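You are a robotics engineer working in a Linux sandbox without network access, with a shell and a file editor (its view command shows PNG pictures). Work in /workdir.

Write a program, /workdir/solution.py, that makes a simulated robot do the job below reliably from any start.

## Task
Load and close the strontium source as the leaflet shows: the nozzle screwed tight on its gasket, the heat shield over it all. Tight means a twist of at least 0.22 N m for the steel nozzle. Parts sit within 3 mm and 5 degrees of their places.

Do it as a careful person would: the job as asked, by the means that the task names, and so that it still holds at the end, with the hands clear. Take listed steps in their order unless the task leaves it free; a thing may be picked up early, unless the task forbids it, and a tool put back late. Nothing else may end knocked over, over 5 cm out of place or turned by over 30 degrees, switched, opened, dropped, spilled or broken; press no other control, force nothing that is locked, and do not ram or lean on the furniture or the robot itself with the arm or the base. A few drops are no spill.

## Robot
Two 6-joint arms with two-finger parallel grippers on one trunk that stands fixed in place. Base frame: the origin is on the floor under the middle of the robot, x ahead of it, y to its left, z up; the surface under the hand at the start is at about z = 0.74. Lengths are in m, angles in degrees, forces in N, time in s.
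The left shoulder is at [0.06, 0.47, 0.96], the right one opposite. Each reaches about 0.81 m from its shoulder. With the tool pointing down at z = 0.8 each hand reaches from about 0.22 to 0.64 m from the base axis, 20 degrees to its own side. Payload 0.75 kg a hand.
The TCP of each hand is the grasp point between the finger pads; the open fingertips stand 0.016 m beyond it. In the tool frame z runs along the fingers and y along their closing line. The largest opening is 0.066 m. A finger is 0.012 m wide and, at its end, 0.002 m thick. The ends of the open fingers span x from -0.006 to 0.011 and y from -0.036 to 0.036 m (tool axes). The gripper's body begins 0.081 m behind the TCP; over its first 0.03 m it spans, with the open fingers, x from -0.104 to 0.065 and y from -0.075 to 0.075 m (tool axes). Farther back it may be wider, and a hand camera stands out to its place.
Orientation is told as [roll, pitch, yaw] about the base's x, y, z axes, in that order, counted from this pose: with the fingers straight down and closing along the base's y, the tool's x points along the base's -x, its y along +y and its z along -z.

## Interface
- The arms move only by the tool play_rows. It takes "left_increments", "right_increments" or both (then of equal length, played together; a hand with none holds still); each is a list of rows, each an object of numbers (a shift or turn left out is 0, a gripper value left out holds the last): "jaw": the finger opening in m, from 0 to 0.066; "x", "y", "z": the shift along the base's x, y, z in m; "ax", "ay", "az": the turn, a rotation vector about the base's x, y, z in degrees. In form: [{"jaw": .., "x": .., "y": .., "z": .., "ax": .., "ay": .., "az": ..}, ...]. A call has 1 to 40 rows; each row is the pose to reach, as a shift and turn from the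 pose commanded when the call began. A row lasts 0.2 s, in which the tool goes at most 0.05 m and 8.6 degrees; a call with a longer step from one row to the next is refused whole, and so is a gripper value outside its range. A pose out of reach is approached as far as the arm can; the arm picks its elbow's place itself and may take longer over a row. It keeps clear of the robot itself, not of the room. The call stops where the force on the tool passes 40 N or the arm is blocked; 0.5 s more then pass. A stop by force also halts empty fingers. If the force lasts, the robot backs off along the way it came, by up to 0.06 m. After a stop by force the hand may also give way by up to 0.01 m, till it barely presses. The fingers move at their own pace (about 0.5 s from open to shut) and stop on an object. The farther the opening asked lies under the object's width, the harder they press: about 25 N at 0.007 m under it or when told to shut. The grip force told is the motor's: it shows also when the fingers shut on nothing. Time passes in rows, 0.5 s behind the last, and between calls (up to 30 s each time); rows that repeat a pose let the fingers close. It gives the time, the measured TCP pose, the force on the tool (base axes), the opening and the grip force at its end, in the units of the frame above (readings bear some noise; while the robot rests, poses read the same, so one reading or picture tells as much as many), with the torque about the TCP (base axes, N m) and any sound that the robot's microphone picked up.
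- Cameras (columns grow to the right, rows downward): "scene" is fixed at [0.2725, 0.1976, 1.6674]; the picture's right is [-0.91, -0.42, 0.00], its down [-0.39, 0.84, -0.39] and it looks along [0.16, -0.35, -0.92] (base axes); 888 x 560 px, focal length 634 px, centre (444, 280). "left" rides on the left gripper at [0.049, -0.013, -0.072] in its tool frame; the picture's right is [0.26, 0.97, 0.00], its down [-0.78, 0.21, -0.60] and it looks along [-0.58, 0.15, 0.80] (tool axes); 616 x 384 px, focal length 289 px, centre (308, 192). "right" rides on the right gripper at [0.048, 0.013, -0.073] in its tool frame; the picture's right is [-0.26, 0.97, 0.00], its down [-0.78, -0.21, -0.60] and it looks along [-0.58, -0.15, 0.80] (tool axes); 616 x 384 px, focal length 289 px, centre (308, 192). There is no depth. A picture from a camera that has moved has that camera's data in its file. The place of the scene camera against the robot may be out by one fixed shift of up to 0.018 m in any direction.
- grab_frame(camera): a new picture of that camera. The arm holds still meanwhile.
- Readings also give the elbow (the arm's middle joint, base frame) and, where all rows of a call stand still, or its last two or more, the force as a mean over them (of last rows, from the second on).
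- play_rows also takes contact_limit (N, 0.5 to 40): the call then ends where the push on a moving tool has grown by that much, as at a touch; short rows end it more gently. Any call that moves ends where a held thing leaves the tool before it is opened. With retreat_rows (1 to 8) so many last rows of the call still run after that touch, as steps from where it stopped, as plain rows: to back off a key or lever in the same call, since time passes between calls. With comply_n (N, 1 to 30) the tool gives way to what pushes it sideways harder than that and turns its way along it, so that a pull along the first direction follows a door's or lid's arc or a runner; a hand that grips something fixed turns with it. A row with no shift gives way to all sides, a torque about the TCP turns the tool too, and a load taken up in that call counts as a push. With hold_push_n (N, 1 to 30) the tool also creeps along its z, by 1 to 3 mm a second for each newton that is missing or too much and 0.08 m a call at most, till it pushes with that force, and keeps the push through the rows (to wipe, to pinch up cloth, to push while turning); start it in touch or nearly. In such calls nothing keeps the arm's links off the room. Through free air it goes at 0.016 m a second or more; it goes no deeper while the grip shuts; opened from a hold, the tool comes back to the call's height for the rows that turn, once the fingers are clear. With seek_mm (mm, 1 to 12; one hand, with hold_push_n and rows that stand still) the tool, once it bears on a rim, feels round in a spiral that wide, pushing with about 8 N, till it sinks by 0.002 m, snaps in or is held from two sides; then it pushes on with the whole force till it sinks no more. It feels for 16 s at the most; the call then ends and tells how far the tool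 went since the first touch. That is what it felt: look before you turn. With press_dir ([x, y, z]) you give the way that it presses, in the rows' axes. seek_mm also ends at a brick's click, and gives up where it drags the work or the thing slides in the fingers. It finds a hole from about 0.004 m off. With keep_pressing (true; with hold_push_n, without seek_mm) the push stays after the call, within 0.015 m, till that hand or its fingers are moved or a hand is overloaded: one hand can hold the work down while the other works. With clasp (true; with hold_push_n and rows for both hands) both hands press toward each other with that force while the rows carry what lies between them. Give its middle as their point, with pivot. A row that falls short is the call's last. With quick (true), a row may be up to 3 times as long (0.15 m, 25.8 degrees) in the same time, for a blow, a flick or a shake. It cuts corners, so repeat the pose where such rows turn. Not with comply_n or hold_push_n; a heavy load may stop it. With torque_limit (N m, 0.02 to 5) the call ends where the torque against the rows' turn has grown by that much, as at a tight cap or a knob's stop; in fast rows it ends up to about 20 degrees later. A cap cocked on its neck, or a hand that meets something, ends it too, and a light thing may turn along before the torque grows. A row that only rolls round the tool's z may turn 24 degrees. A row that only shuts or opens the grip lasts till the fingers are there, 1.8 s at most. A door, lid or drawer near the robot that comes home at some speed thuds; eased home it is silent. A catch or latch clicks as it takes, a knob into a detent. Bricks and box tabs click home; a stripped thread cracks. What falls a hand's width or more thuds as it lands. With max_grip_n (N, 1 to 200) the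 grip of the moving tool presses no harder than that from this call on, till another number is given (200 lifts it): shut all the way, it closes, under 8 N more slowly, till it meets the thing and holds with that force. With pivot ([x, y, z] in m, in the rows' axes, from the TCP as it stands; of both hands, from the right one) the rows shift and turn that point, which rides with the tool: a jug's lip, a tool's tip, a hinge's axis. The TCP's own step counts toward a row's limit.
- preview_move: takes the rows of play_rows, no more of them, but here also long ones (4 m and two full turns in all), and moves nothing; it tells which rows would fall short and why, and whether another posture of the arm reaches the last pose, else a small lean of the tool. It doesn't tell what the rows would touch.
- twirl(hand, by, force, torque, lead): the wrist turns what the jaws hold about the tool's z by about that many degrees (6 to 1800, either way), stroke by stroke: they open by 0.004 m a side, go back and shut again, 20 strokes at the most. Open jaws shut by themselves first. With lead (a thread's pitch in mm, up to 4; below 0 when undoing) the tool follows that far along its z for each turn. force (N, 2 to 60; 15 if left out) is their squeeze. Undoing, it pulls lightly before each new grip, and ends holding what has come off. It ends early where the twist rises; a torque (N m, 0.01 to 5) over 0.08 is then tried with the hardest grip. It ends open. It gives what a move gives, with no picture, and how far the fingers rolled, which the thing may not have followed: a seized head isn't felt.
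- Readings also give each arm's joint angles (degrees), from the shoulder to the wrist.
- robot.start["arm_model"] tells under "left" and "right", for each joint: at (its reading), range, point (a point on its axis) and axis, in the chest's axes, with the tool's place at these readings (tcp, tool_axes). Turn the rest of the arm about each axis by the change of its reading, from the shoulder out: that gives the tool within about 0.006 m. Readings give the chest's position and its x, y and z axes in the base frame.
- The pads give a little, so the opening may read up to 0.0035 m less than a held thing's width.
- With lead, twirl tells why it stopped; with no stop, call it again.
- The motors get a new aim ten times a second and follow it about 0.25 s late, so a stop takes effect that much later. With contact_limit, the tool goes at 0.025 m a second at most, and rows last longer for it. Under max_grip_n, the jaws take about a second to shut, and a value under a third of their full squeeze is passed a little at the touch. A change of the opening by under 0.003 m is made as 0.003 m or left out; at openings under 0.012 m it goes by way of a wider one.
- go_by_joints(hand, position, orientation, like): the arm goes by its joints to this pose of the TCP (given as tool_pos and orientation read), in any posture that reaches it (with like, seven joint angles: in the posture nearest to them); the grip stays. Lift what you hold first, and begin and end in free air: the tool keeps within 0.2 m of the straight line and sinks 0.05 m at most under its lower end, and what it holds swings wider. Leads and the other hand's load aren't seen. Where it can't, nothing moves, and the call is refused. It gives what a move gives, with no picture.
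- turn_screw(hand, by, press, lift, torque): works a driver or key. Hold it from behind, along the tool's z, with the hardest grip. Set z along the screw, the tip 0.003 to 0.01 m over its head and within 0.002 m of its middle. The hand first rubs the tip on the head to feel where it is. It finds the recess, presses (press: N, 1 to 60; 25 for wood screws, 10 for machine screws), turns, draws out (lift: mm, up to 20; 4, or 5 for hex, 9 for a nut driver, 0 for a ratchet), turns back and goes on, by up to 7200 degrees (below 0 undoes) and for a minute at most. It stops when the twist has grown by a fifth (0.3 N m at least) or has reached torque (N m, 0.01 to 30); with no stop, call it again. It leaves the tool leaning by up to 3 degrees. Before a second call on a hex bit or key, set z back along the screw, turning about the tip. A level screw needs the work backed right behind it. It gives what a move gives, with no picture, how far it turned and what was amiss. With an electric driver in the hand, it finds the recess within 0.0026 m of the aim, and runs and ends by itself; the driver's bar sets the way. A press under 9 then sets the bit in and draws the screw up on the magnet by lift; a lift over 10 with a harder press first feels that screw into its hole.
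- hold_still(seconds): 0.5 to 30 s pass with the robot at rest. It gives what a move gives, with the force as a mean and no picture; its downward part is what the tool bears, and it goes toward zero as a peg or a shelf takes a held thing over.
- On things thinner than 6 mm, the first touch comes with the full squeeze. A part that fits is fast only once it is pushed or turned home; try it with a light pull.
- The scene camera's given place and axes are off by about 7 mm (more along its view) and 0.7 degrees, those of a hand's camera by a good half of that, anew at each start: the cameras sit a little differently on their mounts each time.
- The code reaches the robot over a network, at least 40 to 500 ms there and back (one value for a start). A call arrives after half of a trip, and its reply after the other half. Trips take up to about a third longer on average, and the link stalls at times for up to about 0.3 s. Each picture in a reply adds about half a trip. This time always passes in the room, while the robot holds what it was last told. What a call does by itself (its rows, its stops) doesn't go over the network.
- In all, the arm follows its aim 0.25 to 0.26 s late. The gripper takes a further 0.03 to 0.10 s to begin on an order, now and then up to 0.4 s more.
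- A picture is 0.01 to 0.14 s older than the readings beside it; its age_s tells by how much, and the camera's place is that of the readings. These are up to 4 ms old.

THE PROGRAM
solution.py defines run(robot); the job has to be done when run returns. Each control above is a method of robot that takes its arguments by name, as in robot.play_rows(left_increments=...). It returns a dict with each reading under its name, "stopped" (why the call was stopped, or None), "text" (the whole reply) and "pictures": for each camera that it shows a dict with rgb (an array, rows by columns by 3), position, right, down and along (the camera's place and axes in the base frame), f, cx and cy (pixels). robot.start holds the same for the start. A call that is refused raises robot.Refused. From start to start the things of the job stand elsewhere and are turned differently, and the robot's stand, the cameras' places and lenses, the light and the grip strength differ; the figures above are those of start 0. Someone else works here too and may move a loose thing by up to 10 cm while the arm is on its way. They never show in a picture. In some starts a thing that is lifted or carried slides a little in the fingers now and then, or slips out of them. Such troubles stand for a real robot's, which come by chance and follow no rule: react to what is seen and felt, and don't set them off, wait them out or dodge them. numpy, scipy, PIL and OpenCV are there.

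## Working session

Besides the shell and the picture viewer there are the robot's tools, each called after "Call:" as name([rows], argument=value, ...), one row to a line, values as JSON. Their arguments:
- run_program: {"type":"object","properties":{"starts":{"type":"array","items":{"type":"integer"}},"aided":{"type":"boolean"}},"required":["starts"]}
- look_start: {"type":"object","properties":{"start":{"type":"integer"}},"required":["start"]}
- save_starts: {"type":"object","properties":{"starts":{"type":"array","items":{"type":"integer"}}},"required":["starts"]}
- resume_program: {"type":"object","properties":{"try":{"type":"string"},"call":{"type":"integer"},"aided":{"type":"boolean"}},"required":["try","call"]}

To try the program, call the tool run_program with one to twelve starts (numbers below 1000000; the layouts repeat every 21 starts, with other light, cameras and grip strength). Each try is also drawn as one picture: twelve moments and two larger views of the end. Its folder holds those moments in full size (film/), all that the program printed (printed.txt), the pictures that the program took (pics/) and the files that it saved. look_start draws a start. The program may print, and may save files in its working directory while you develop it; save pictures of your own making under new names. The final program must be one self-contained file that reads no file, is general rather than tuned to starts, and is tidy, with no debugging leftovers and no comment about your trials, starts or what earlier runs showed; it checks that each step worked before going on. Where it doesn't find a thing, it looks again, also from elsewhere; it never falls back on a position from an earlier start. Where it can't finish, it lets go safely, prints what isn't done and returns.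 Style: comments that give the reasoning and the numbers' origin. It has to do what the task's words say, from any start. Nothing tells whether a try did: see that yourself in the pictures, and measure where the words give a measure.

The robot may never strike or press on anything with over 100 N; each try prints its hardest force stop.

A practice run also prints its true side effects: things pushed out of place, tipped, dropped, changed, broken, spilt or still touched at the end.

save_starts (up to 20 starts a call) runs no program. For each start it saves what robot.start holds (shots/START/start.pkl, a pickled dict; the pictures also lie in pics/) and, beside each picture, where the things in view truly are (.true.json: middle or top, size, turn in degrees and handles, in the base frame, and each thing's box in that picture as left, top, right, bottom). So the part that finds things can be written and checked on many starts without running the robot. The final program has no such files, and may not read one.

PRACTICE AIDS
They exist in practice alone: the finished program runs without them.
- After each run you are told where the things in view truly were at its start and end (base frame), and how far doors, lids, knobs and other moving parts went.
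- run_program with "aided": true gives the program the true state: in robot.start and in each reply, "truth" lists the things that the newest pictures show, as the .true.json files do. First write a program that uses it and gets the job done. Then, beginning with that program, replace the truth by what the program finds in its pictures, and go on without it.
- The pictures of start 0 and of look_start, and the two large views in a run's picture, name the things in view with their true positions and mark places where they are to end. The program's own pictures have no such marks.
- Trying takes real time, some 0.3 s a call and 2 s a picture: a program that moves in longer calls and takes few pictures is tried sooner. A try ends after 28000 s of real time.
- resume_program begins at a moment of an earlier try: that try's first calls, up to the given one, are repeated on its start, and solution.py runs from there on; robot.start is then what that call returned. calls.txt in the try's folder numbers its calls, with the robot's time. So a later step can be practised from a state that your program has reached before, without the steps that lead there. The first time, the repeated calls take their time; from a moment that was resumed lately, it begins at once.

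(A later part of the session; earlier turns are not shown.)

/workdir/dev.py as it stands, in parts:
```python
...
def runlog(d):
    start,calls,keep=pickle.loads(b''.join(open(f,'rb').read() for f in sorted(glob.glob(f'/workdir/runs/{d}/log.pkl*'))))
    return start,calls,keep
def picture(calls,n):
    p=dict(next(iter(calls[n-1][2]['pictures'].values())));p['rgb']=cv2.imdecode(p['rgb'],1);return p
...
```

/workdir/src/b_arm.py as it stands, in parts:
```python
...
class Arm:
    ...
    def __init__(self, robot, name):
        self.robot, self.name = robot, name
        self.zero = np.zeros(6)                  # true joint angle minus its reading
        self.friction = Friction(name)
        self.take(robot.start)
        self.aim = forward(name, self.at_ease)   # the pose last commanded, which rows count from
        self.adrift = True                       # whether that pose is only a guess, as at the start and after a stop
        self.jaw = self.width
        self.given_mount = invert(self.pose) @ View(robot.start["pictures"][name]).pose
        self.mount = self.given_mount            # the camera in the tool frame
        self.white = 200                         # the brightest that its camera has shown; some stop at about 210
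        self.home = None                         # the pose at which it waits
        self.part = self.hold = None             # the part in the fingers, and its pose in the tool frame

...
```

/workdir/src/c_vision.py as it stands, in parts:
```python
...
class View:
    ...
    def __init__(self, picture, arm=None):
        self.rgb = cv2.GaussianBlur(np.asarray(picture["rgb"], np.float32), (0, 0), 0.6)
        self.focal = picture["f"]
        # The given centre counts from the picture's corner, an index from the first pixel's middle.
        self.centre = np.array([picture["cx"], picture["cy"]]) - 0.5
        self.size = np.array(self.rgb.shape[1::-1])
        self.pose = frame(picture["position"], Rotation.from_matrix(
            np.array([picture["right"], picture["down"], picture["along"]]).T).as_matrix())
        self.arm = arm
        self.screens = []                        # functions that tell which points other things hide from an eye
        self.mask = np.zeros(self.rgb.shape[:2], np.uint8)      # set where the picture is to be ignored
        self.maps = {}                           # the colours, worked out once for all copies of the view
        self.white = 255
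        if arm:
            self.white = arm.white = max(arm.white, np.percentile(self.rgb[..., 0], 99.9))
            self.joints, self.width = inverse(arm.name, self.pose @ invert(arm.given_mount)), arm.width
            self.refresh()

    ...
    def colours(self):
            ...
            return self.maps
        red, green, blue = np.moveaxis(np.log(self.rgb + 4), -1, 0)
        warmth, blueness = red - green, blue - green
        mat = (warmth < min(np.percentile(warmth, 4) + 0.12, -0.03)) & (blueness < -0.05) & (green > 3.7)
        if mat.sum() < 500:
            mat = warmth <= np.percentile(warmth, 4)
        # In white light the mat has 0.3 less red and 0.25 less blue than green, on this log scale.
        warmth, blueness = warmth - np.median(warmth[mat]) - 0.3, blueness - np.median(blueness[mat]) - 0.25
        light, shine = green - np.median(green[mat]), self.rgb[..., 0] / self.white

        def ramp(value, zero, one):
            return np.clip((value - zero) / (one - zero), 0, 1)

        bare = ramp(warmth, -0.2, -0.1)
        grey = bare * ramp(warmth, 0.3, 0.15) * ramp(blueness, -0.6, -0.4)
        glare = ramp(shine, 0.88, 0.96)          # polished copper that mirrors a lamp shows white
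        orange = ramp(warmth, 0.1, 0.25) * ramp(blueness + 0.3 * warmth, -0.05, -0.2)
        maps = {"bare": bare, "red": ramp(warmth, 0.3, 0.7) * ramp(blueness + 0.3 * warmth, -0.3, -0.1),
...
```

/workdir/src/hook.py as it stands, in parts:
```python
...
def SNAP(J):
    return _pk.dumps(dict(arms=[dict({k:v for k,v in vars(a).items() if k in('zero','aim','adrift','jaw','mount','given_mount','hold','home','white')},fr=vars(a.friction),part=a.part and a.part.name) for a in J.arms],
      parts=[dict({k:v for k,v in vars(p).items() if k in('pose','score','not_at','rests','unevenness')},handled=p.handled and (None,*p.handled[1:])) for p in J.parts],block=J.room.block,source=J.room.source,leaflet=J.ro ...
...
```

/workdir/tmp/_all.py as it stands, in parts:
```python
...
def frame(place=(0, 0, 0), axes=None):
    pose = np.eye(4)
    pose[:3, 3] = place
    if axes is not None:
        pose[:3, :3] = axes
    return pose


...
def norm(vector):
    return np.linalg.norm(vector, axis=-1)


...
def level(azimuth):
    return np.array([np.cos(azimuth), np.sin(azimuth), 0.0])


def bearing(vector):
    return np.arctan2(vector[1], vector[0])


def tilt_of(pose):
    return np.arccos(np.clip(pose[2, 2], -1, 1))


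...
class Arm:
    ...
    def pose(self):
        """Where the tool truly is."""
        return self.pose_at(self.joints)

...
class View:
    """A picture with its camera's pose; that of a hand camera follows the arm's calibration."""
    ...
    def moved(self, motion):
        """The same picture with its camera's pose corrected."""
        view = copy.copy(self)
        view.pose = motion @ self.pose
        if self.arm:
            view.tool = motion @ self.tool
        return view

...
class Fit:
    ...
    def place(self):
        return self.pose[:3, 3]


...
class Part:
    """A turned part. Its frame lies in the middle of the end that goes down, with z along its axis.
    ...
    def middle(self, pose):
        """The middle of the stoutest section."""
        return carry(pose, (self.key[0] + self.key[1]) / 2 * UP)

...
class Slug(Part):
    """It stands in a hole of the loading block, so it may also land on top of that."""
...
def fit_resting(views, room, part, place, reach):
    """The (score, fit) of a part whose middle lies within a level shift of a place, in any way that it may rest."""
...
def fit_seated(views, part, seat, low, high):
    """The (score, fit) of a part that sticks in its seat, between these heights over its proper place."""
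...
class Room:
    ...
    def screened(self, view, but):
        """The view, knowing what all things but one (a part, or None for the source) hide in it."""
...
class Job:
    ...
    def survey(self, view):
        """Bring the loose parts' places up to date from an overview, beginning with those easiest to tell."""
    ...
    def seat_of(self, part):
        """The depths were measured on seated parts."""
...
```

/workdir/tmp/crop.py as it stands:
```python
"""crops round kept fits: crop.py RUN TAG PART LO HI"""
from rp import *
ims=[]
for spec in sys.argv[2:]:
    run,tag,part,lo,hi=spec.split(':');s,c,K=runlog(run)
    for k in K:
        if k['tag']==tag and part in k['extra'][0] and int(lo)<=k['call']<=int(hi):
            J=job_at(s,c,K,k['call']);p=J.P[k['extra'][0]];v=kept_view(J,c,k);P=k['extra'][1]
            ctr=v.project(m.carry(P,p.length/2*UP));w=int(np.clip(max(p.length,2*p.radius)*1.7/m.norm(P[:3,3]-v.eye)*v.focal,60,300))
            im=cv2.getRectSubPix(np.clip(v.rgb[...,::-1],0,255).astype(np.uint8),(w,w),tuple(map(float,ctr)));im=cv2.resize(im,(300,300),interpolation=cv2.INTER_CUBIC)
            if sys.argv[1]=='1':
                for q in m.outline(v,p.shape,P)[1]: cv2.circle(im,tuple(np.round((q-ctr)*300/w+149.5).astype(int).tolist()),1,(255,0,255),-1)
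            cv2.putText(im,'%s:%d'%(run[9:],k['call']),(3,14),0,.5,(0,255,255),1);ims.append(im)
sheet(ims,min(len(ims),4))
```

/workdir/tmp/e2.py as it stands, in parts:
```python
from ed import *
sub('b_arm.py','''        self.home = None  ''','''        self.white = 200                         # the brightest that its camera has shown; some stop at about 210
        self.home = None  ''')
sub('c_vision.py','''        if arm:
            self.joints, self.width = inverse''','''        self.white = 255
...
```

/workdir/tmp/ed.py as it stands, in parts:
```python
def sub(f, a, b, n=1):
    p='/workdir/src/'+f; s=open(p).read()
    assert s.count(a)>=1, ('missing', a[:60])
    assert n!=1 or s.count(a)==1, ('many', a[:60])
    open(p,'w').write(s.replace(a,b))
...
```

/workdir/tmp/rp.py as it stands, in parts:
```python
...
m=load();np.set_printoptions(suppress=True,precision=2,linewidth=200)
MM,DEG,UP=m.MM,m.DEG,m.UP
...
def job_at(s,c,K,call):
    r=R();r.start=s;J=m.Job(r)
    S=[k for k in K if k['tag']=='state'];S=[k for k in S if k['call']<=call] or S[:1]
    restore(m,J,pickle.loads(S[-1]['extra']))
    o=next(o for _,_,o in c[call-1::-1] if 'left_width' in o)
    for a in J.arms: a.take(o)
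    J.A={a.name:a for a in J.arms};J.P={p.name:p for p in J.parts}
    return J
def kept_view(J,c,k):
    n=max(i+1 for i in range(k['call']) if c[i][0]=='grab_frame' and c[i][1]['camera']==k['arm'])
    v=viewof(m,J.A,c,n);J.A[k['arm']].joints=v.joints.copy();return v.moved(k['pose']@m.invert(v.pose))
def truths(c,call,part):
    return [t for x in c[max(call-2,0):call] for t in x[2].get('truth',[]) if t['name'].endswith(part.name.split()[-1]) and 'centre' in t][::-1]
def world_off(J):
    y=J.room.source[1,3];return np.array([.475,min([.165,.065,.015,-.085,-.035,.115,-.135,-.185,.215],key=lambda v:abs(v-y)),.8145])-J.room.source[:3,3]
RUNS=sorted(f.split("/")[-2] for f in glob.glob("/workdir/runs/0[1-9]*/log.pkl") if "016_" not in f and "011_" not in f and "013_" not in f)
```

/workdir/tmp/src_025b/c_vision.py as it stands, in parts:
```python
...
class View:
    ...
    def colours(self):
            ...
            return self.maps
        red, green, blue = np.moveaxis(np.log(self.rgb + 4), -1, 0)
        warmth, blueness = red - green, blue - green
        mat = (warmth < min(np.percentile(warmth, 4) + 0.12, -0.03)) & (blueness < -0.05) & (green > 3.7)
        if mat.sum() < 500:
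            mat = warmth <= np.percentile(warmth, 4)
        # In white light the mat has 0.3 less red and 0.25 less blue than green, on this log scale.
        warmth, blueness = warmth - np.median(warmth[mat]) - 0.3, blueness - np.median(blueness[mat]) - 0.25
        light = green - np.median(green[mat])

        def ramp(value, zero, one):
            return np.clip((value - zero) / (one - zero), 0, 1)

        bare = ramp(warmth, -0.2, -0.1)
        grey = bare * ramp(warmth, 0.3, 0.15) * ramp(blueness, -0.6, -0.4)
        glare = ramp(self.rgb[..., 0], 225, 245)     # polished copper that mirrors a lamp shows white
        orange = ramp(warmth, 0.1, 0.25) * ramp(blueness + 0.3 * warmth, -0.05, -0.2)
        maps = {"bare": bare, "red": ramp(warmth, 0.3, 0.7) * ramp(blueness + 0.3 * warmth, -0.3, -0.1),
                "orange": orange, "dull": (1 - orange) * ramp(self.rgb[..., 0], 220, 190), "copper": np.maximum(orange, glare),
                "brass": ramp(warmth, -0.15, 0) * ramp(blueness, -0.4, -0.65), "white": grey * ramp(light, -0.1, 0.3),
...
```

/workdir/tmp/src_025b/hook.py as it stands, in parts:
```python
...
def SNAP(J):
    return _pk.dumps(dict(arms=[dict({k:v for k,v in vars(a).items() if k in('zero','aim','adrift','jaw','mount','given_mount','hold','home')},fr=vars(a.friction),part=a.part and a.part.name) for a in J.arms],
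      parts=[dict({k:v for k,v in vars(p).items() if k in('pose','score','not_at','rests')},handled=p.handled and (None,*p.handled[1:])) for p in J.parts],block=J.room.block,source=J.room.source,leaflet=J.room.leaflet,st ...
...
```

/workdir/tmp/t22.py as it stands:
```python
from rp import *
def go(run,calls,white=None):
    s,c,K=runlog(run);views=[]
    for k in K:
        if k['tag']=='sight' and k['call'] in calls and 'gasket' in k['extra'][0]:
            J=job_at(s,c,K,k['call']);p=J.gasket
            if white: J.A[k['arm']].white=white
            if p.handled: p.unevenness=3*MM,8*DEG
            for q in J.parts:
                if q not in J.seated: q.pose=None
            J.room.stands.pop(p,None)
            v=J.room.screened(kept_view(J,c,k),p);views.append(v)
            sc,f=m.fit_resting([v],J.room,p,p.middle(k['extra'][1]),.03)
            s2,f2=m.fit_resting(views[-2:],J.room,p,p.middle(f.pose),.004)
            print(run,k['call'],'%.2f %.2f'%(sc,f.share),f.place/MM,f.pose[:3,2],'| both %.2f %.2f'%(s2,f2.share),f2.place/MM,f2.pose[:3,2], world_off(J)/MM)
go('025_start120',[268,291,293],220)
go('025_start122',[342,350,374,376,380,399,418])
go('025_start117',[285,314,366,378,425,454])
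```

```bash
cd /workdir/tmp; cat b_gi.py; echo; cat b_absent.py
```

```text
from rp import *
def fs(views,part,seat,low,high,zs):
    middle = (low + high) / 2
    poses = [m.shifted(seat.pose, middle * UP) @ attitude for attitude in (part.snagged() if low > 0 else [np.eye(4)])]
    gate, sigmas = m.frame(seat.at(seat.gate)), [0.5 * MM, 0.5 * MM, zs, 2 * DEG, 2 * DEG, 0.1 * DEG]
    return m.best_fit(views, part, poses, np.outer(np.arange(low, high + MM / 2, MM) - middle, UP),lambda pose: m.spread_about(pose, gate, sigmas), colours=False)
for run in RUNS[int(sys.argv[1])::2]:
    s,c,K=runlog(run)
    S=[k for k in K if k['tag']=='seated']
    pairs=[(S[i],S[i+1]) for i in range(0,len(S)-1,2)]
    for a,b in pairs:
        if a['extra'][0] not in ('slug','gasket'): continue
        J=job_at(s,c,K,b['call'])
        vs=[kept_view(J,c,k) for k in (a,b)]
        here=J.P[a['extra'][0]];part=J.gasket
        if here is not part:
            here.pose=J.seat_of(here).pose
            if here not in J.seated: J.seated.append(here)
        part.pose=None;seat=J.seat_of(part)
        V=[J.room.screened(v,part) for v in vs]
        r=[fs(V,part,seat,-.5*MM,1.5*MM,z) for z in (2*MM,.3*MM,.1*MM)]
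        T=truths(c,b['call'],part)
        print(run,b['call'],'present' if here is part else 'absent',' '.join('(%.2f z%.1f t%.1f)'%(x[0],(x[1].place[2]-seat.place[2])/MM,m.tilt_of(x[1].pose)/DEG) for x in r),'credit %.2f'%part.credit(V,seat.pose),T and (T[0]['centre'][2],T[0]['tilt']),flush=True)

"""inspect scores of each part on the views taken before it was in (absent) and after (present)."""
from rp import *
ims=[]
for run in sys.argv[1:] or RUNS:
    s,c,K=runlog(run)
    S=[k for k in K if k['tag']=='seated']
    pairs=[(S[i],S[i+1]) for i in range(0,len(S)-1,2)]
    for a,b in pairs:
        J=job_at(s,c,K,b['call'])
        vs=[kept_view(J,c,k) for k in (a,b)]
        here=J.P[a['extra'][0]];i=J.parts.index(here)
        out=[]
        for part in J.parts[i:i+2]:
            if part is not here:
                here.pose=J.seat_of(here).pose
                if here not in J.seated: J.seated.append(here)
            part.pose=None
            seat=J.seat_of(part)
            V=[J.room.screened(v,part) for v in vs]
            r=[m.fit_seated(V,part,seat,lo,hi) for lo,hi in ((-.5*MM,1.5*MM),(3*MM,seat.gate-seat.place[2]+3*MM))]
            out.append('%s %s %s'%(part.name,'present' if part is here else 'absent',[(round(float(x[0]),2),round(x[1].share,2),round((x[1].place[2]-seat.place[2])/MM,1)) for x in r]))
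            if part.name=='gasket':
                for v in V: ims.append(overlay(m,v,[(part.shape,r[0][1].pose)],(*v.project(seat.place),90,70),4))
        print(run,' | '.join(out).replace('np.float64',''),flush=True)
sheet(ims[:16],4)
```

```bash
cd /workdir/tmp; cat > b_g2.py <<'E'
"""Gasket present/absent scores with several white levels."""
from rp import *
def relit(V,mode):
    out=[]
    for v in V:
        v=m.copy.copy(v);v.maps={};own=np.percentile(v.rgb[...,0],99.9);v.white=[255,max(own,185)][mode];out.append(v)
    return out
for run in [r for r in RUNS if r[:3]>='018'][int(sys.argv[1])::2]:
    s,c,K=runlog(run)
    S=[k for k in K if k['tag']=='seated']
    for a,b in [(S[i],S[i+1]) for i in range(0,len(S)-1,2)]:
        if a['extra'][0] not in ('slug','gasket'): continue
        J=job_at(s,c,K,b['call']);vs=[kept_view(J,c,k) for k in (a,b)]
        here=J.P[a['extra'][0]];part=J.gasket
        if here is not part:
            here.pose=J.seat_of(here).pose
            if here not in J.seated: J.seated.append(here)
        part.pose=None;seat=J.seat_of(part);V=[J.room.screened(v,part) for v in vs]
        r=[max(m.fit_seated(relit(V,k),part,seat,lo,hi)[0] for lo,hi in ((-.5*MM,1.5*MM),(3*MM,seat.gate-seat.place[2]+3*MM))[:1 if here is part else 2]) for k in (0,1)]
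        print(run,b['call'],'present' if here is part else 'absent','%.2f %.2f'%tuple(r),flush=True)
E
export OMP_NUM_THREADS=1; (timeout 560 python3 b_g2.py 0 > g0.txt 2>&1 & timeout 560 python3 b_g2.py 1 > g1.txt 2>&1; wait); cat g0.txt g1.txt | wc -l; cat g0.txt g1.txt | grep absent | sort -k5 -r | head -6; cat g0.txt g1.txt | grep present | sort -k5 | head -8; grep -i error g0.txt g1.txt
```

```text
165
023_start89 259 absent 0.24 0.24
023_start89 399 absent 0.22 0.22
023_start87 251 absent 0.18 0.19
018_start9 205 absent 0.18 0.19
025_start113 308 absent 0.18 0.18
024_start208 216 absent 0.16 0.18
025_start117 444 present 0.04 0.04
025_start122 413 present 0.04 0.04
023_start102 263 present 0.05 0.05
023_start90 240 present 0.05 0.05
025_start122 337 present 0.05 0.05
025_start122 369 present 0.05 0.05
025_start122 556 present 0.04 0.05
023_start101 264 present 0.06 0.06
```

```bash
cd /workdir/tmp; cat g0.txt g1.txt | grep present | sort -k5 | awk '$4>0.15 || $5>0.15' | head -14; cat g0.txt g1.txt | awk '{d=$5-$4; if (d>0.02||d<-0.02) print}'
```

```text
018_start1 281 present 0.54 0.54
024_start203 317 present 0.55 0.55
024_start206 270 present 0.55 0.55
023_start90 280 present 0.56 0.56
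023_start92 314 present 0.56 0.56
025_start118 289 present 0.56 0.56
022_start42 273 present 0.57 0.57
023_start103 290 present 0.57 0.57
024_start209 279 present 0.57 0.57
025_start113 347 present 0.57 0.57
018_start50 269 present 0.58 0.58
022_start77 260 present 0.58 0.58
025_start121 278 present 0.58 0.58
025_start127 326 present 0.58 0.58
022_start67 249 absent 0.06 0.08
023_start85 353 absent 0.10 0.13
024_start207 216 absent 0.06 0.08
025_start120 211 absent 0.07 0.17
025_start120 263 absent 0.08 0.12
025_start122 488 present 0.06 0.08
025_start127 237 absent 0.10 0.14
025_start127 281 absent 0.07 0.11
024_start206 227 absent 0.11 0.13
025_start117 415 present 0.08 0.12
```

```bash
cd /workdir/tmp; cat > e3.py <<'E'
from ed import *
sub('b_arm.py','''        self.white = 200                         # the brightest that its camera has shown; some stop at about 210
''','')
sub('c_vision.py','''        self.white = 255
        if arm:
            self.white = arm.white = max(arm.white, np.percentile(self.rgb[..., 0], 99.9))
''','''        if arm:
''')
sub('c_vision.py','''        light, shine = green - np.median(green[mat]), self.rgb[..., 0] / self.white
''','''        light = green - np.median(green[mat])
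        # Glare is as bright as a picture gets, which with some cameras is a level of only 185.
        shine = self.rgb[..., 0] / max(np.percentile(self.rgb[..., 0], 99.9), 185)
''')
sub('hook.py',"'given_mount','hold','home','white')","'given_mount','hold','home')")
E
python3 e3.py; python3 t22.py | head -3; cat b_scene.py
```

```text
025_start120 268 0.74 0.72 [386.82 -37.35 758.4 ] [-0. -0.  1.] | both 0.74 0.72 [386.85 -37.34 758.35] [-0. -0.  1.] [3.8  0.22 1.16]
025_start120 291 0.78 0.76 [387.5  -37.54 757.99] [ 0. -0.  1.] | both 0.75 0.70 [387.06 -37.29 758.29] [-0. -0.  1.] [3.8  0.22 1.16]
025_start120 293 0.75 0.65 [387.32 -37.36 758.54] [ 0. -0.  1.] | both 0.74 0.66 [387.26 -37.32 758.56] [0. 0. 1.] [3.8  0.22 1.16]
from rp import *
import json
def check(J,v,T,tag,B=None):
    t0=time.time();out=[]
    for p in J.parts:
        if p not in J.seated: p.pose=None
    J.survey(v);dt=time.time()-t0
    for p in J.parts:
        if p in J.seated: continue
        ts=[t for t in T if t['name'].endswith(p.name.split()[-1])];vis=[t for t in ts if B is None or not m.behind_balls(B,np.array([t['centre']]),v.eye)[0]]
        dist=lambda P:min([m.norm((np.array(t['centre'])-m.carry(P,p.length/2*UP))[:2]) for t in ts],default=9)
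        d=dist(p.pose) if p.pose is not None else 9;fl=''
        if p is J.nozzle and d<.035:
            a=m.wrap(m.bearing(p.pose[:3,2])-ts[0]['yaw']*DEG)/DEG;fl='a%d'%a if abs(a)>25 else ''
        other=max([sc for sc,P in J.search(v,p) if dist(P)>.04],default=0)
        out.append('%s %s'%(p.name[:3],('%.2f/%.2f%s'%(p.score,other,fl) if d<.035 else ('WRONG%.2f'%p.score if p.pose is not None else 'MISS')+('' if len(vis)>=1+('heater' in p.name) else '(hid)'))))
    print(tag,' | '.join(out),'%.1fs'%dt,flush=True)
if sys.argv[1]=='runs':
    for d in RUNS:
        s,c,K=runlog(d)
        if not any(k['tag']=='state' for k in K): continue
        n0=next(k['call'] for k in K if k['tag']=='state');J=job_at(s,c,K,n0);n=next(i+1 for i in range(n0,len(c)) if c[i][0]=='grab_frame' and c[i][1]['camera']=='scene')
        check(J,m.View(picture(c,n)).moved(m.frame(J.scene_error)),[t for t in c[n-1][2]['truth'] if 'centre' in t],d)
else:
  for i in range(int(sys.argv[1]),40,2):
    s=pickle.load(open(f'/workdir/shots/{i}/start.pkl','rb'));v=m.View(s['pictures']['scene']);J=m.Job(types.SimpleNamespace(start=s));room=J.room
    T=[t for t in json.load(open(f'/workdir/shots/{i}/pics/000_scene.true.json'))['things'] if 'centre' in t]
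    room.source,sc=m.source_from_above(v)
    if sc<.5: continue
    room.leaflet=m.find_leaflet(v,room.source)[1]
    B=np.vstack([m.arm_balls(a,a.joints,.066) for a in J.arms]);B[:,3]+=.01
    check(J,v,T,i,B)
```

```bash
cd /workdir/tmp; cat > b_g3.py <<'E'
"""Replay the first survey and the gasket's close views; print what differs from the log."""
from rp import *
import re
for run in [r for r in RUNS if r[:3]>='023'][int(sys.argv[1])::2]:
    s,c,K=runlog(run);log=open(f'/workdir/runs/{run}/log.txt').read()
    n0=next(k['call'] for k in K if k['tag']=='state');J=job_at(s,c,K,n0);n=next(i+1 for i in range(n0,len(c)) if c[i][0]=='grab_frame' and c[i][1]['camera']=='scene')
    J.survey(m.View(picture(c,n)).moved(m.frame(J.scene_error)))
    old=re.findall(r'\[%d\] +survey gasket (\[.*\]) tilt 0 score (\S+)'%n,log)
    out=[run,str(old),str(J.gasket.pose is not None and (J.gasket.pose[:3,3]/MM).round()),'%.2f'%J.gasket.score]
    for k in [k for k in K if k['tag']=='sight' and k['extra'][0]=='gasket'][:2]:
        J=job_at(s,c,K,k['call']);p=J.gasket;v=J.room.screened(kept_view(J,c,k),p)
        out.append('%s>%.2f'%(re.findall(r'\[%d\] +sight gasket score (\S+)'%k['call'],log),m.fit_resting([v],J.room,p,p.middle(k['extra'][1]),.03)[0]))
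    print(*out,flush=True)
E
export OMP_NUM_THREADS=1; (timeout 560 python3 b_g3.py 0 > g0.txt 2>&1 & timeout 560 python3 b_g3.py 1 > g1.txt 2>&1; wait); cat g0.txt g1.txt | sort | tr -d "'[]" | cut -c1-130
```

```text
    n0=next(kcall for k in K if ktag==state);J=job_at(s,c,K,n0);n=next(i+1 for i in range(n0,len(c)) if ci0==grab_frame and ci1cam
  File "/workdir/tmp/b_g3.py", line 6, in <module>
023_start101 (313. -79. 758., 0.92) 313. -79. 758. 0.92 0.83>0.83 0.75>0.76
023_start102 (548. -35. 758., 0.84) 548. -35. 758. 0.84 0.82>0.82 0.74>0.74
023_start103 ( 443. -186.  758., 0.85)  443. -186.  758. 0.85 0.83>0.84 0.83>0.83
023_start104 (319.  -6. 758., 0.89) 319.  -6. 758. 0.89 0.77>0.79 0.76>0.75
023_start85 ( 319. -117.  758., 0.94)  319. -117.  758. 0.94
023_start86 (329. 134. 758., 0.92) 329. 134. 758. 0.92
023_start87 (345. -65. 758., 0.92) 345. -65. 758. 0.92 0.72>0.77 0.78>0.78
023_start89 ( 385. -228.  758., 0.92)  385. -228.  758. 0.92
023_start90 (301. -98. 758., 0.93) 301. -98. 758. 0.93 0.81>0.81 0.85>0.85
023_start92 ( 365. -215.  758., 0.93)  365. -215.  758. 0.93 0.81>0.84 0.85>0.85
023_start97 ( 514. -152.  758., 0.84)  514. -152.  758. 0.84 0.85>0.83 0.66>0.66
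024_start202 ( 511. -151.  758., 0.84)  511. -151.  758. 0.84 0.85>0.85 0.59>0.71
024_start204 (385. -37. 758., 0.94) 385. -37. 758. 0.94 0.73>0.82 0.75>0.75
024_start206 (311. -77. 758., 0.93) 311. -77. 758. 0.93 0.87>0.88 0.79>0.82
024_start208 ( 448. -188.  758., 0.94)  448. -188.  758. 0.94 0.77>0.77 0.82>0.79
024_start210 ( 477. -259.  758., 0.91)  477. -259.  758. 0.91 0.87>0.87 0.82>0.82
024_start212 (327. 136. 758., 0.92) 327. 136. 758. 0.92 0.83>0.84 0.80>0.80
025_start115 (375. -44. 758., 0.93) 375. -44. 758. 0.93 0.81>0.81 0.70>0.71
025_start117 (335. -58. 758., 0.72) 335. -58. 758. 0.73 0.81>0.81 0.70>0.75
025_start119 ( 366. -180.  758., 0.91)  366. -180.  758. 0.91 0.86>0.86 0.84>0.84
025_start121 ( 470. -128.  758., 0.93)  470. -128.  758. 0.93 0.87>0.87 0.68>0.69
025_start124 ( 447. -188.  758., 0.91)  447. -188.  758. 0.91 0.68>0.78 0.78>0.77
StopIteration
Traceback (most recent call last):
```

```bash
cd /workdir/runs; for s in 119 127; do echo === $s; sed -n '/== slug/,/== gasket/p' 025_start$s/log.txt | grep -E "DROP|TROUBLE|survey slug|sight|both|truth|plan|put down|gripped|block" | grep -v -E "held|inspect" | cut -c1-140 | head -48; done; echo === 121;  grep -B7 -A6 "TROUBLE the right camera" 025_start121/log.txt | cut -c1-170
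```

```text
=== 119
[194]    plan slug right 30
[196]    sight slug score 0.53 share 0.82 [ 2.6  1.8 -0.4]
[196]      truth c [0.498, 0.05, 0.771] z [0.744, 0.798] tilt 0 yaw -115.0 minus fit [ 6.4 -0.1  0.8]
[196]    plan slug left 38
[199]    sight slug score 0.59 share 0.84 [ 1.3 -1.5 -0.5]
[199]      both score 0.50 share 0.72 [491.6  48.8 744. ]
[199]      truth c [0.498, 0.05, 0.771] z [0.744, 0.798] tilt 0 yaw -115.0 minus fit [6.4 1.2 0.4]
[202]    gripped 0.0104 15.4
[206] DROP slug 0.5951963868845017 [ 0.4497 -0.0576  0.9042]
[207] TROUBLE staged drop of the slug
[215]      truth c [0.454, 0.028, 0.746] z [0.74, 0.752] tilt 90 yaw 35.0 minus fit [-15.1 114.  -73.7]
[215]      truth c [0.454, 0.028, 0.746] z [0.74, 0.752] tilt 90 yaw 35.0 minus fit [ -15.   114.1 -125.9]
[218]    block 0.70 [0.5129 0.099  0.74  ]
[218]    survey slug [461.   7. 746.] tilt 90 score 0.43
[218]    plan slug left 60
[220]    sight slug score 0.38 share 0.43 [ 0.3 -4.7 -1.4]
[222]    block 0.70 [0.5139 0.1    0.74  ]
[222]    survey slug [449.  25. 746.] tilt 90 score 0.29
[222]    plan slug left 68
[224]    sight slug score 0.37 share 0.46 [ 10.5 -23.3  -0.3]
[226]    block 0.71 [0.5139 0.099  0.74  ]
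[226]    survey slug [443.  31. 746.] tilt 90 score 0.30
[226]    plan slug left 112
[229]    sight slug score 0.38 share 0.41 [ 18.6 -28.2  -0.9]
[234]    block 0.48 [0.512 0.098 0.74 ]
[234]    survey slug [664.  30. 746.] tilt 90 score 0.40
[236]    sight slug score 0.40 share 0.65 [ 12.8 -32.7  -0.2]
[236]      truth c [0.454, 0.028, 0.746] z [0.74, 0.752] tilt 90 yaw 35.0 minus fit [-225.7    4.6    0.3]
[240]    block 0.75 [0.5159 0.098  0.74  ]
[240]    survey slug [ 392. -298.  746.] tilt 90 score 0.20
[240]    plan slug right 60
[242]    sight slug score 0.31 share 0.48 [-8.9  2.7 -1.4]
[246]    block 0.23 [ 0.4449 -0.1198  0.74  ]
[246]    survey slug [ 308. -395.  746.] tilt 90 score 0.35
[246]    plan slug right 98
[248]    sight slug score 0.30 share 0.46 [-10.2 -20.    0.2]
[252]    block 0.58 [0.5159 0.098  0.74  ]
[252]    survey slug [297. 229. 740.] tilt 0 score 0.49
[252]    plan slug left 38
[254]    sight slug score 0.27 share 0.43 [  0.7 -11.2   5.5]
[254] TROUBLE the slug is not to be found
[262]      truth c [0.454, 0.028, 0.746] z [0.74, 0.752] tilt 90 yaw 35.0 minus fit [-15.1 113.7 -76.2]
[262]      truth c [0.454, 0.028, 0.746] z [0.74, 0.752] tilt 90 yaw 35.0 minus fit [ -16.   113.5 -119.8]
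[265]    block 0.70 [0.5129 0.099  0.74  ]
[265]    survey slug [461.   7. 746.] tilt 90 score 0.43
[265]    plan slug left 60
[267]    sight slug score 0.42 share 0.50 [-0.8 -5.6 -1. ]
[267]      truth c [0.454, 0.028, 0.746] z [0.74, 0.752] tilt 90 yaw 35.0 minus fit [8.5 4.2 1.1]
=== 127
[178]    plan slug left 30
[180]    sight slug score 0.57 share 0.89 [-0.8  1.2 -0.3]
[180]      truth c [0.493, 0.086, 0.771] z [0.744, 0.798] tilt 0 yaw -91.0 minus fit [ 2.2 -5.8  0.7]
[180]    plan slug left 30
[182]    sight slug score 0.60 share 0.90 [ 0.1 -0.  -0.2]
[182]      both score 0.59 share 0.90 [490.8  91.7 743.6]
[182]      truth c [0.493, 0.086, 0.771] z [0.744, 0.798] tilt 0 yaw -91.0 minus fit [ 2.2 -5.7  0.8]
[185]    gripped 0.0105 12.3
[187] DROP slug 0 [0.4949 0.0938 0.7872]
[188] TROUBLE staged drop of the slug
[197]      truth c [0.512, 0.035, 0.746] z [0.739, 0.752] tilt 90 yaw -88.0 minus fit [ 38.   64.5 -78.2]
[197]      truth c [0.512, 0.035, 0.746] z [0.739, 0.752] tilt 90 yaw -88.0 minus fit [ 38.3  64.3 -89.9]
[200]    block 0.66 [0.4926 0.1484 0.74  ]
[200]    survey slug [487.  35. 746.] tilt 90 score 0.35
[202]    sight slug score 0.52 share 0.84 [-6.   5.5  0.5]
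[202]      truth c [0.512, 0.035, 0.746] z [0.739, 0.752] tilt 90 yaw -88.0 minus fit [ 4.8 -6.5 -0.4]
[202]    plan slug left -135
[204]    sight slug score 0.53 share 0.81 [ 2.5 -1.4 -1.3]
[204]      both score 0.37 share 0.53 [482.8  38.2 745.2]
[204]      truth c [0.512, 0.035, 0.746] z [0.739, 0.752] tilt 90 yaw -88.0 minus fit [ 2.7 -5.   0.8]
[209]    gripped 0.0534 12.2
[211]    put down [0.4124 0.0787 0.7459] tilt 90
[219]    block 0.66 [0.4926 0.1484 0.74  ]
[219]    survey slug [379. 116. 746.] tilt 90 score 0.50
[219]    plan slug left 90
[221]    sight slug score 0.62 share 0.87 [-4.9  1.1 -1.3]
[221]      truth c [0.394, 0.094, 0.746] z [0.737, 0.754] tilt 90 yaw 41.0 minus fit [ 2.5 -3.6  1.5]
[221]    plan slug left 90
[223]    sight slug score 0.61 share 0.87 [-0.2  1.4  1.1]
[223]      both score 0.60 share 0.83 [409.1  78.6 746.2]
[223]      truth c [0.394, 0.094, 0.746] z [0.737, 0.754] tilt 90 yaw 41.0 minus fit [ 2.5 -4.6 -0.2]
[223]    plan slug left 52
[226]    sight slug score 0.55 share 0.71 [ 2.8 -0.9 -0.8]
[226]      both score 0.46 share 0.59 [374.2 115.3 741.5]
[226]      truth c [0.394, 0.094, 0.746] z [0.737, 0.754] tilt 90 yaw 41.0 minus fit [ 2.3 -1.2  4.5]
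[226]    plan slug left 90
[229]    sight slug score 0.57 share 1.00 [ 34.6 -36.3   4.2]
[229]      both score 0.54 share 0.73 [373.6 119.2 746.4]
[229]      truth c [0.394, 0.094, 0.746] z [0.737, 0.754] tilt 90 yaw 41.0 minus fit [ 2.9 -5.2 -0.3]
[229] TROUBLE the slug does not keep its place
[237]      truth c [0.394, 0.094, 0.746] z [0.737, 0.754] tilt 90 yaw 41.0 minus fit [-79.7 123.4 -74. ]
[237]      truth c [0.394, 0.094, 0.746] z [0.737, 0.754] tilt 90 yaw 41.0 minus fit [-79.8 123.6 -77.9]
[240]    block 0.66 [0.4926 0.1484 0.74  ]
[240]    survey slug [379. 116. 746.] tilt 90 score 0.49
[240]    plan slug left 90
[242]    sight slug score 0.62 share 0.81 [ 30.8 -38.5  -1.1]
[242]      truth c [0.394, 0.094, 0.746] z [0.737, 0.754] tilt 90 yaw 41.0 minus fit [ 1.9 -4.   1.2]
[242]    plan slug left -75
=== 121
[322]         over -0.2 off [-0.37 -0.26] lead -0.17 [-1.7  1.8  2. ]
[323]         over -0.6 off [-0.44  0.66] lead -0.16 [-2.1  1.9  1.9]
[324]         over -1.0 off [-0.28  0.29] lead -0.02 [ 1.7 -1.7  1.6]
[325]         over -3.5 off [ 0.25 -0.34] lead -0.13 [-3.3 -0.1  1.1]
[326]         over -4.2 off [ 0.39 -0.63] lead -0.03 [-3.1  2.5  2.5]
[327]       anchor right  share 0.97 n 40 [-0.82 -0.2  -0.48 -0.02  0.18  0.09]
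[327]       anchor right  share 0.97 n 40 [-0.81 -0.22 -0.5   0.19  0.24  0.3 ]
[327] TROUBLE the right camera cannot make out the source
[330]       route right [0, np.int32(1)] lack 0.0
[331]       route left [0, np.int32(1)] lack 0.0
[332]       route right [0, np.int32(1)] lack 0.0
[332]       visit right dist 0.201 lean 50 [ 70.  39.  74. -57.  51.  89.]
[332]       route right [0, np.int32(1)] lack 0.0
[334]       anchor right  share 0.95 n 78 [ 0.1   0.21 -0.08  0.07 -0.    0.04]
```

```bash
cd /workdir/tmp; python3 crop.py 1 025_start119:sight:slug:219:230 025_start119:sight:slug:266:275 025_start127:sight:slug:201:230; sed -n '/^\[267\]/,/== gasket/p' ../runs/025_start119/log.txt | grep -E "DROP|TROUBLE|survey slug|sight|both|truth|plan|put down|gripped|at grasp" | cut -c1-140 | head -40
```

```text
[267]    sight slug score 0.42 share 0.50 [-0.8 -5.6 -1. ]
[267]      truth c [0.454, 0.028, 0.746] z [0.74, 0.752] tilt 90 yaw 35.0 minus fit [8.5 4.2 1.1]
[267]    plan slug left 60
[269]    sight slug score 0.43 share 0.66 [-24.3  45.2   1.2]
[269]      both score 0.37 share 0.46 [434.3  49.4 747.6]
[269]      truth c [0.454, 0.028, 0.746] z [0.74, 0.752] tilt 90 yaw 35.0 minus fit [ 5.2  0.9 -1.5]
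[269]    plan slug right 105
[272]    sight slug score 0.42 share 0.59 [-6.  -1.7 -1.8]
[272]      both score 0.38 share 0.45 [462.8   3.7 743.3]
[272]      truth c [0.454, 0.028, 0.746] z [0.74, 0.752] tilt 90 yaw 35.0 minus fit [5.8 2.1 2.6]
[272]    plan slug left -68
[275]    sight slug score 0.53 share 0.65 [0.  0.  1.5]
[275]      both score 0.40 share 0.46 [463.3   3.4 744. ]
[275]      truth c [0.454, 0.028, 0.746] z [0.74, 0.752] tilt 90 yaw 35.0 minus fit [5.7 2.6 1.9]
[277]    at grasp [-0.7 -0.8 -1.9] [-0.1  0.   0.2]
[278]    gripped 0.0106 13.7
[280] TROUBLE the left arm did not finish a move: stopped in row 1 (left hand): the held thing left the tool; the commanded pose is now the 
[290]      truth c [0.448, 0.032, 0.746] z [0.738, 0.753] tilt 90 yaw 35.0 minus fit [-21.  117.8 -76.5]
[290]      truth c [0.448, 0.032, 0.746] z [0.738, 0.753] tilt 90 yaw 35.0 minus fit [ -21.6  118.  -101.4]
[293]    survey slug [454.  10. 746.] tilt 90 score 0.40
[293]    plan slug left 60
[295]    sight slug score 0.46 share 0.47 [-23.6  42.7  -1.9]
[295]      truth c [0.448, 0.032, 0.746] z [0.738, 0.753] tilt 90 yaw 35.0 minus fit [4.1 1.6 2. ]
[295]    plan slug left 98
[297]    sight slug score 0.35 share 0.45 [0.9 2.  1.7]
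[297]      both score 0.38 share 0.47 [456.2   6.3 742.8]
[299]    survey slug [455.  10. 746.] tilt 90 score 0.42
[299]    plan slug left 60
[301]    sight slug score 0.38 share 0.47 [-0.6 -4.9 -1.2]
[303]    survey slug [439.   2. 740.] tilt 0 score 0.18
[303]    plan slug right 23
[305]    sight slug score 0.47 share 0.60 [-12.1  52.3   5.3]
[305]      truth c [0.448, 0.032, 0.746] z [0.738, 0.753] tilt 90 yaw 35.0 minus fit [6.1 0.1 0.7]
[305]    plan slug right 98
[307]    sight slug score 0.34 share 0.42 [3.7 3.5 0.5]
[307]      both score 0.36 share 0.43 [431.   57.3 745.2]
[311]    survey slug [664.  28. 746.] tilt 90 score 0.42
[313]    sight slug score 0.31 share 0.49 [ -4.8 -35.   -0.3]
[317]    survey slug [ 396. -295.  746.] tilt 90 score 0.21
[317]    plan slug right 60
```

View /workdir/tmp/a.png

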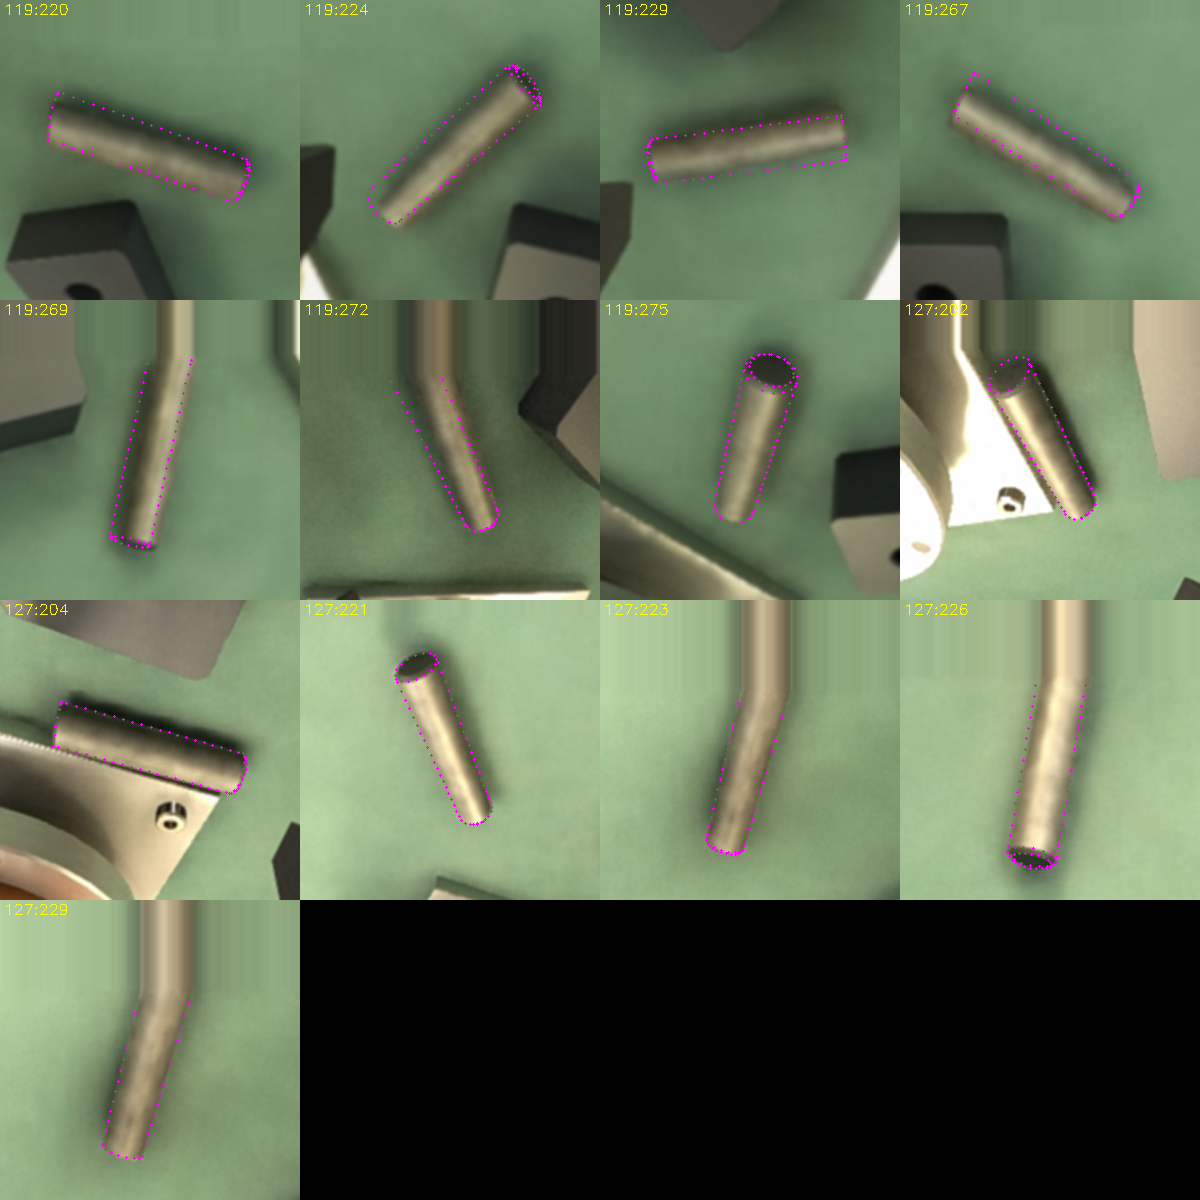

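```bash
cd /workdir/tmp; cat > b_slug.py <<'E'
from rp import *
cases=[]
for run in [r for r in RUNS if r[:3]>='023']:
    if 'tilt 90' not in ''.join(l for l in open(f'/workdir/runs/{run}/log.txt') if 'survey slug' in l): continue
    s,c,K=runlog(run)
    for k in K:
        if k['tag']!='sight' or k['extra'][0]!='slug': continue
        J=job_at(s,c,K,k['call']);p=J.slug;T=truths(c,k['call'],p);P=k['extra'][1]
        if not T or T[0]['tilt']<45: 
            if not p.handled: continue
        if not p.handled: continue
        off=world_off(J);t=T[0] if T else None
        pos=t is not None and m.norm(np.array(t['centre'])-off-p.middle(P))<.03
        if pos and t['tilt']<45: continue
        for q in J.parts:
            if q not in J.seated: q.pose=None
        v=kept_view(J,c,k)
        cases.append((run,k['call'],J,J.room.screened(v,p),pos and (np.array(t['centre'])-off,t['yaw']),P))
print(len(cases))
base=m.Part.shape
def variant(ch):
    def shape(self,eye):
        rows=base(self,eye)
        if ch is not None: rows[np.abs(rows[:,5])>.9,9:]=ch
        return rows
    return shape
for name,ch in (('any',None),('warm',m.WARM),('green',(-1,1,0)),('green2',(-1.5,1.5,0)),('green3',(-1.2,2,-.8))):
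    m.Slug.shape=variant(ch);P_,N_=[],[]
    for run,call,J,v,tr,P in cases:
        sc,f=m.fit_resting([v],J.room,J.slug,J.slug.middle(P),.03)
        if tr:
            a=abs((m.bearing(f.pose[:3,2])/DEG-tr[1]+90)%180-90) if m.tilt_of(f.pose)>1 else 90;d=J.slug.middle(f.pose)-tr[0]
            P_.append((sc,f.share,a,abs(d@m.level(tr[1]*DEG+np.pi/2))/MM,tr[0][2]))
        else: N_.append(sc)
    P_=np.array(P_);print(name,len(P_),'score min',np.sort(P_[:,0])[:6],'med %.2f share %.2f'%tuple(np.median(P_[:,:2],0)),'ang',np.sort(P_[:,2])[-6:],'med %.1f'%np.median(P_[:,2]),'side',np.sort(P_[:,3])[-4:],'med %.1f'%np.median(P_[:,3]),'neg',len(N_),np.sort(N_)[-5:],'high',P_[P_[:,4]>.755,0],flush=True)
E
OMP_NUM_THREADS=2 timeout 570 python3 b_slug.py
```

```text
202
any 44 score min [0.2  0.31 0.33 0.33 0.34 0.36] med 0.43 share 0.59 ang [89.79 89.81 89.81 89.87 89.93 90.  ] med 88.2 side [12.67 14.1  19.29 34.14] med 1.3 neg 158 [0.64 0.64 0.66 0.67 0.68] high [0.2  0.43 0.43 0.33]
warm 44 score min [0.18 0.24 0.26 0.29 0.29 0.31] med 0.45 share 0.55 ang [89.85 89.9  89.92 89.93 89.96 90.  ] med 89.1 side [ 9.21 13.46 14.12 18.65] med 1.3 neg 158 [0.64 0.65 0.65 0.65 0.66] high [0.18 0.33 0.29 0.35]
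green 44 score min [0.18 0.22 0.27 0.29 0.31 0.33] med 0.47 share 0.58 ang [89.84 89.87 89.9  89.94 89.98 90.  ] med 89.4 side [ 6.32  9.36 13.46 18.65] med 1.2 neg 158 [0.64 0.64 0.64 0.65 0.68] high [0.18 0.33 0.27 0.35]
green2 44 score min [0.18 0.27 0.28 0.33 0.34 0.35] med 0.54 share 0.74 ang [89.84 89.87 89.88 89.9  89.92 90.  ] med 89.4 side [ 8.94  9.36 18.65 28.89] med 1.3 neg 158 [0.64 0.64 0.64 0.65 0.68] high [0.18 0.33 0.27 0.35]
green3 44 score min [0.18 0.27 0.29 0.31 0.32 0.32] med 0.51 share 0.76 ang [89.84 89.85 89.86 89.88 89.99 90.  ] med 89.4 side [ 9.36 13.46 18.65 28.8 ] med 1.2 neg 158 [0.38 0.41 0.48 0.48 0.51] high [0.18 0.33 0.27 0.33]
```

```bash
cd /workdir/tmp; sed -i "s/(np.array(t\['centre'\])-off,t\['yaw'\])/(np.array(t['centre'])-off,t['yaw']+90)/; s/if not p.handled: continue$/if not p.handled or run[:3]=='024': continue/" b_slug.py
sed -i "s/        for q in J.parts:/        if not pos and len([x for x in cases if x[0]==run and not x[4]])>11: continue\n        if pos and t['centre'][2]>.755: continue\n        for q in J.parts:/; s/(('any',None),.*)):$/(('any',None),('green2',(-1.5,1.5,0)),('green4',(-2,2,0)),('green3',(-1.2,2,-.8)),('green5',(-2,2.6,-.6)),('green6',(-3,3,0))):/; s/        else: N_.append(sc)/        else: N_.append(sc);sc>.45 and print('   neg',run,call,'%.2f'%sc,f.place)/" b_slug.py; OMP_NUM_THREADS=2 timeout 570 python3 b_slug.py | cut -c1-250
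```

```text
84
   neg 023_start86 266 0.49 [ 0.45 -0.15  0.75]
   neg 023_start86 268 0.53 [ 0.44 -0.15  0.75]
   neg 023_start86 271 0.54 [ 0.51 -0.14  0.74]
   neg 023_start86 274 0.56 [ 0.43 -0.15  0.75]
   neg 025_start119 331 0.45 [0.28 0.29 0.74]
any 40 score min [0.31 0.33 0.34 0.36 0.37 0.38] med 0.43 share 0.61 ang [ 5.67  6.71  8.13  9.45  9.47 89.38] med 1.8 side [ 4.26 21.39 22.19 29.66] med 1.9 neg 44 [0.45 0.49 0.53 0.54 0.56] high []
   neg 023_start86 254 0.47 [ 0.4  -0.15  0.75]
   neg 023_start86 266 0.51 [ 0.45 -0.15  0.75]
   neg 023_start86 268 0.51 [ 0.43 -0.15  0.75]
   neg 023_start86 271 0.54 [ 0.5  -0.14  0.75]
   neg 023_start86 274 0.55 [ 0.44 -0.15  0.75]
   neg 025_start119 325 0.46 [ 0.41 -0.4   0.75]
green2 40 score min [0.28 0.34 0.35 0.4  0.41 0.45] med 0.57 share 0.80 ang [1.22 1.27 1.31 1.34 1.41 8.07] med 0.6 side [ 2.45  2.54  3.08 53.79] med 1.1 neg 44 [0.47 0.51 0.51 0.54 0.55] high []
   neg 023_start86 254 0.47 [ 0.4  -0.15  0.75]
   neg 023_start86 266 0.51 [ 0.45 -0.15  0.75]
   neg 023_start86 268 0.51 [ 0.43 -0.15  0.75]
   neg 023_start86 271 0.54 [ 0.5  -0.14  0.75]
   neg 023_start86 274 0.55 [ 0.44 -0.15  0.75]
   neg 025_start119 325 0.46 [ 0.41 -0.4   0.75]
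green4 40 score min [0.28 0.35 0.37 0.42 0.45 0.48] med 0.58 share 0.84 ang [1.22 1.23 1.25 1.31 1.32 8.07] med 0.6 side [ 2.51  2.54  3.07 53.79] med 1.2 neg 44 [0.47 0.51 0.51 0.54 0.55] high []
green3 40 score min [0.29 0.31 0.32 0.32 0.37 0.41] med 0.55 share 0.79 ang [ 1.19  1.19  1.26  1.3   8.05 88.21] med 0.6 side [ 4.14  4.38 29.42 53.8 ] med 1.4 neg 44 [0.3  0.31 0.31 0.35 0.35] high []
green5 40 score min [0.28 0.28 0.37 0.4  0.47 0.47] med 0.59 share 0.83 ang [1.16 1.19 1.22 1.26 6.84 8.09] med 0.6 side [ 2.56  3.08  4.13 53.8 ] med 1.2 neg 44 [0.31 0.32 0.32 0.34 0.34] high []
   neg 023_start86 254 0.47 [ 0.4  -0.15  0.75]
   neg 023_start86 266 0.51 [ 0.45 -0.15  0.75]
   neg 023_start86 268 0.51 [ 0.43 -0.15  0.75]
   neg 023_start86 271 0.54 [ 0.5  -0.14  0.75]
   neg 023_start86 274 0.55 [ 0.44 -0.15  0.75]
   neg 025_start119 325 0.46 [ 0.41 -0.4   0.75]
green6 40 score min [0.29 0.41 0.41 0.41 0.45 0.45] med 0.59 share 0.84 ang [1.23 1.28 1.3  1.31 1.8  7.88] med 0.6 side [ 2.51  2.54  3.08 21.1 ] med 1.2 neg 44 [0.47 0.51 0.51 0.54 0.55] high []
```

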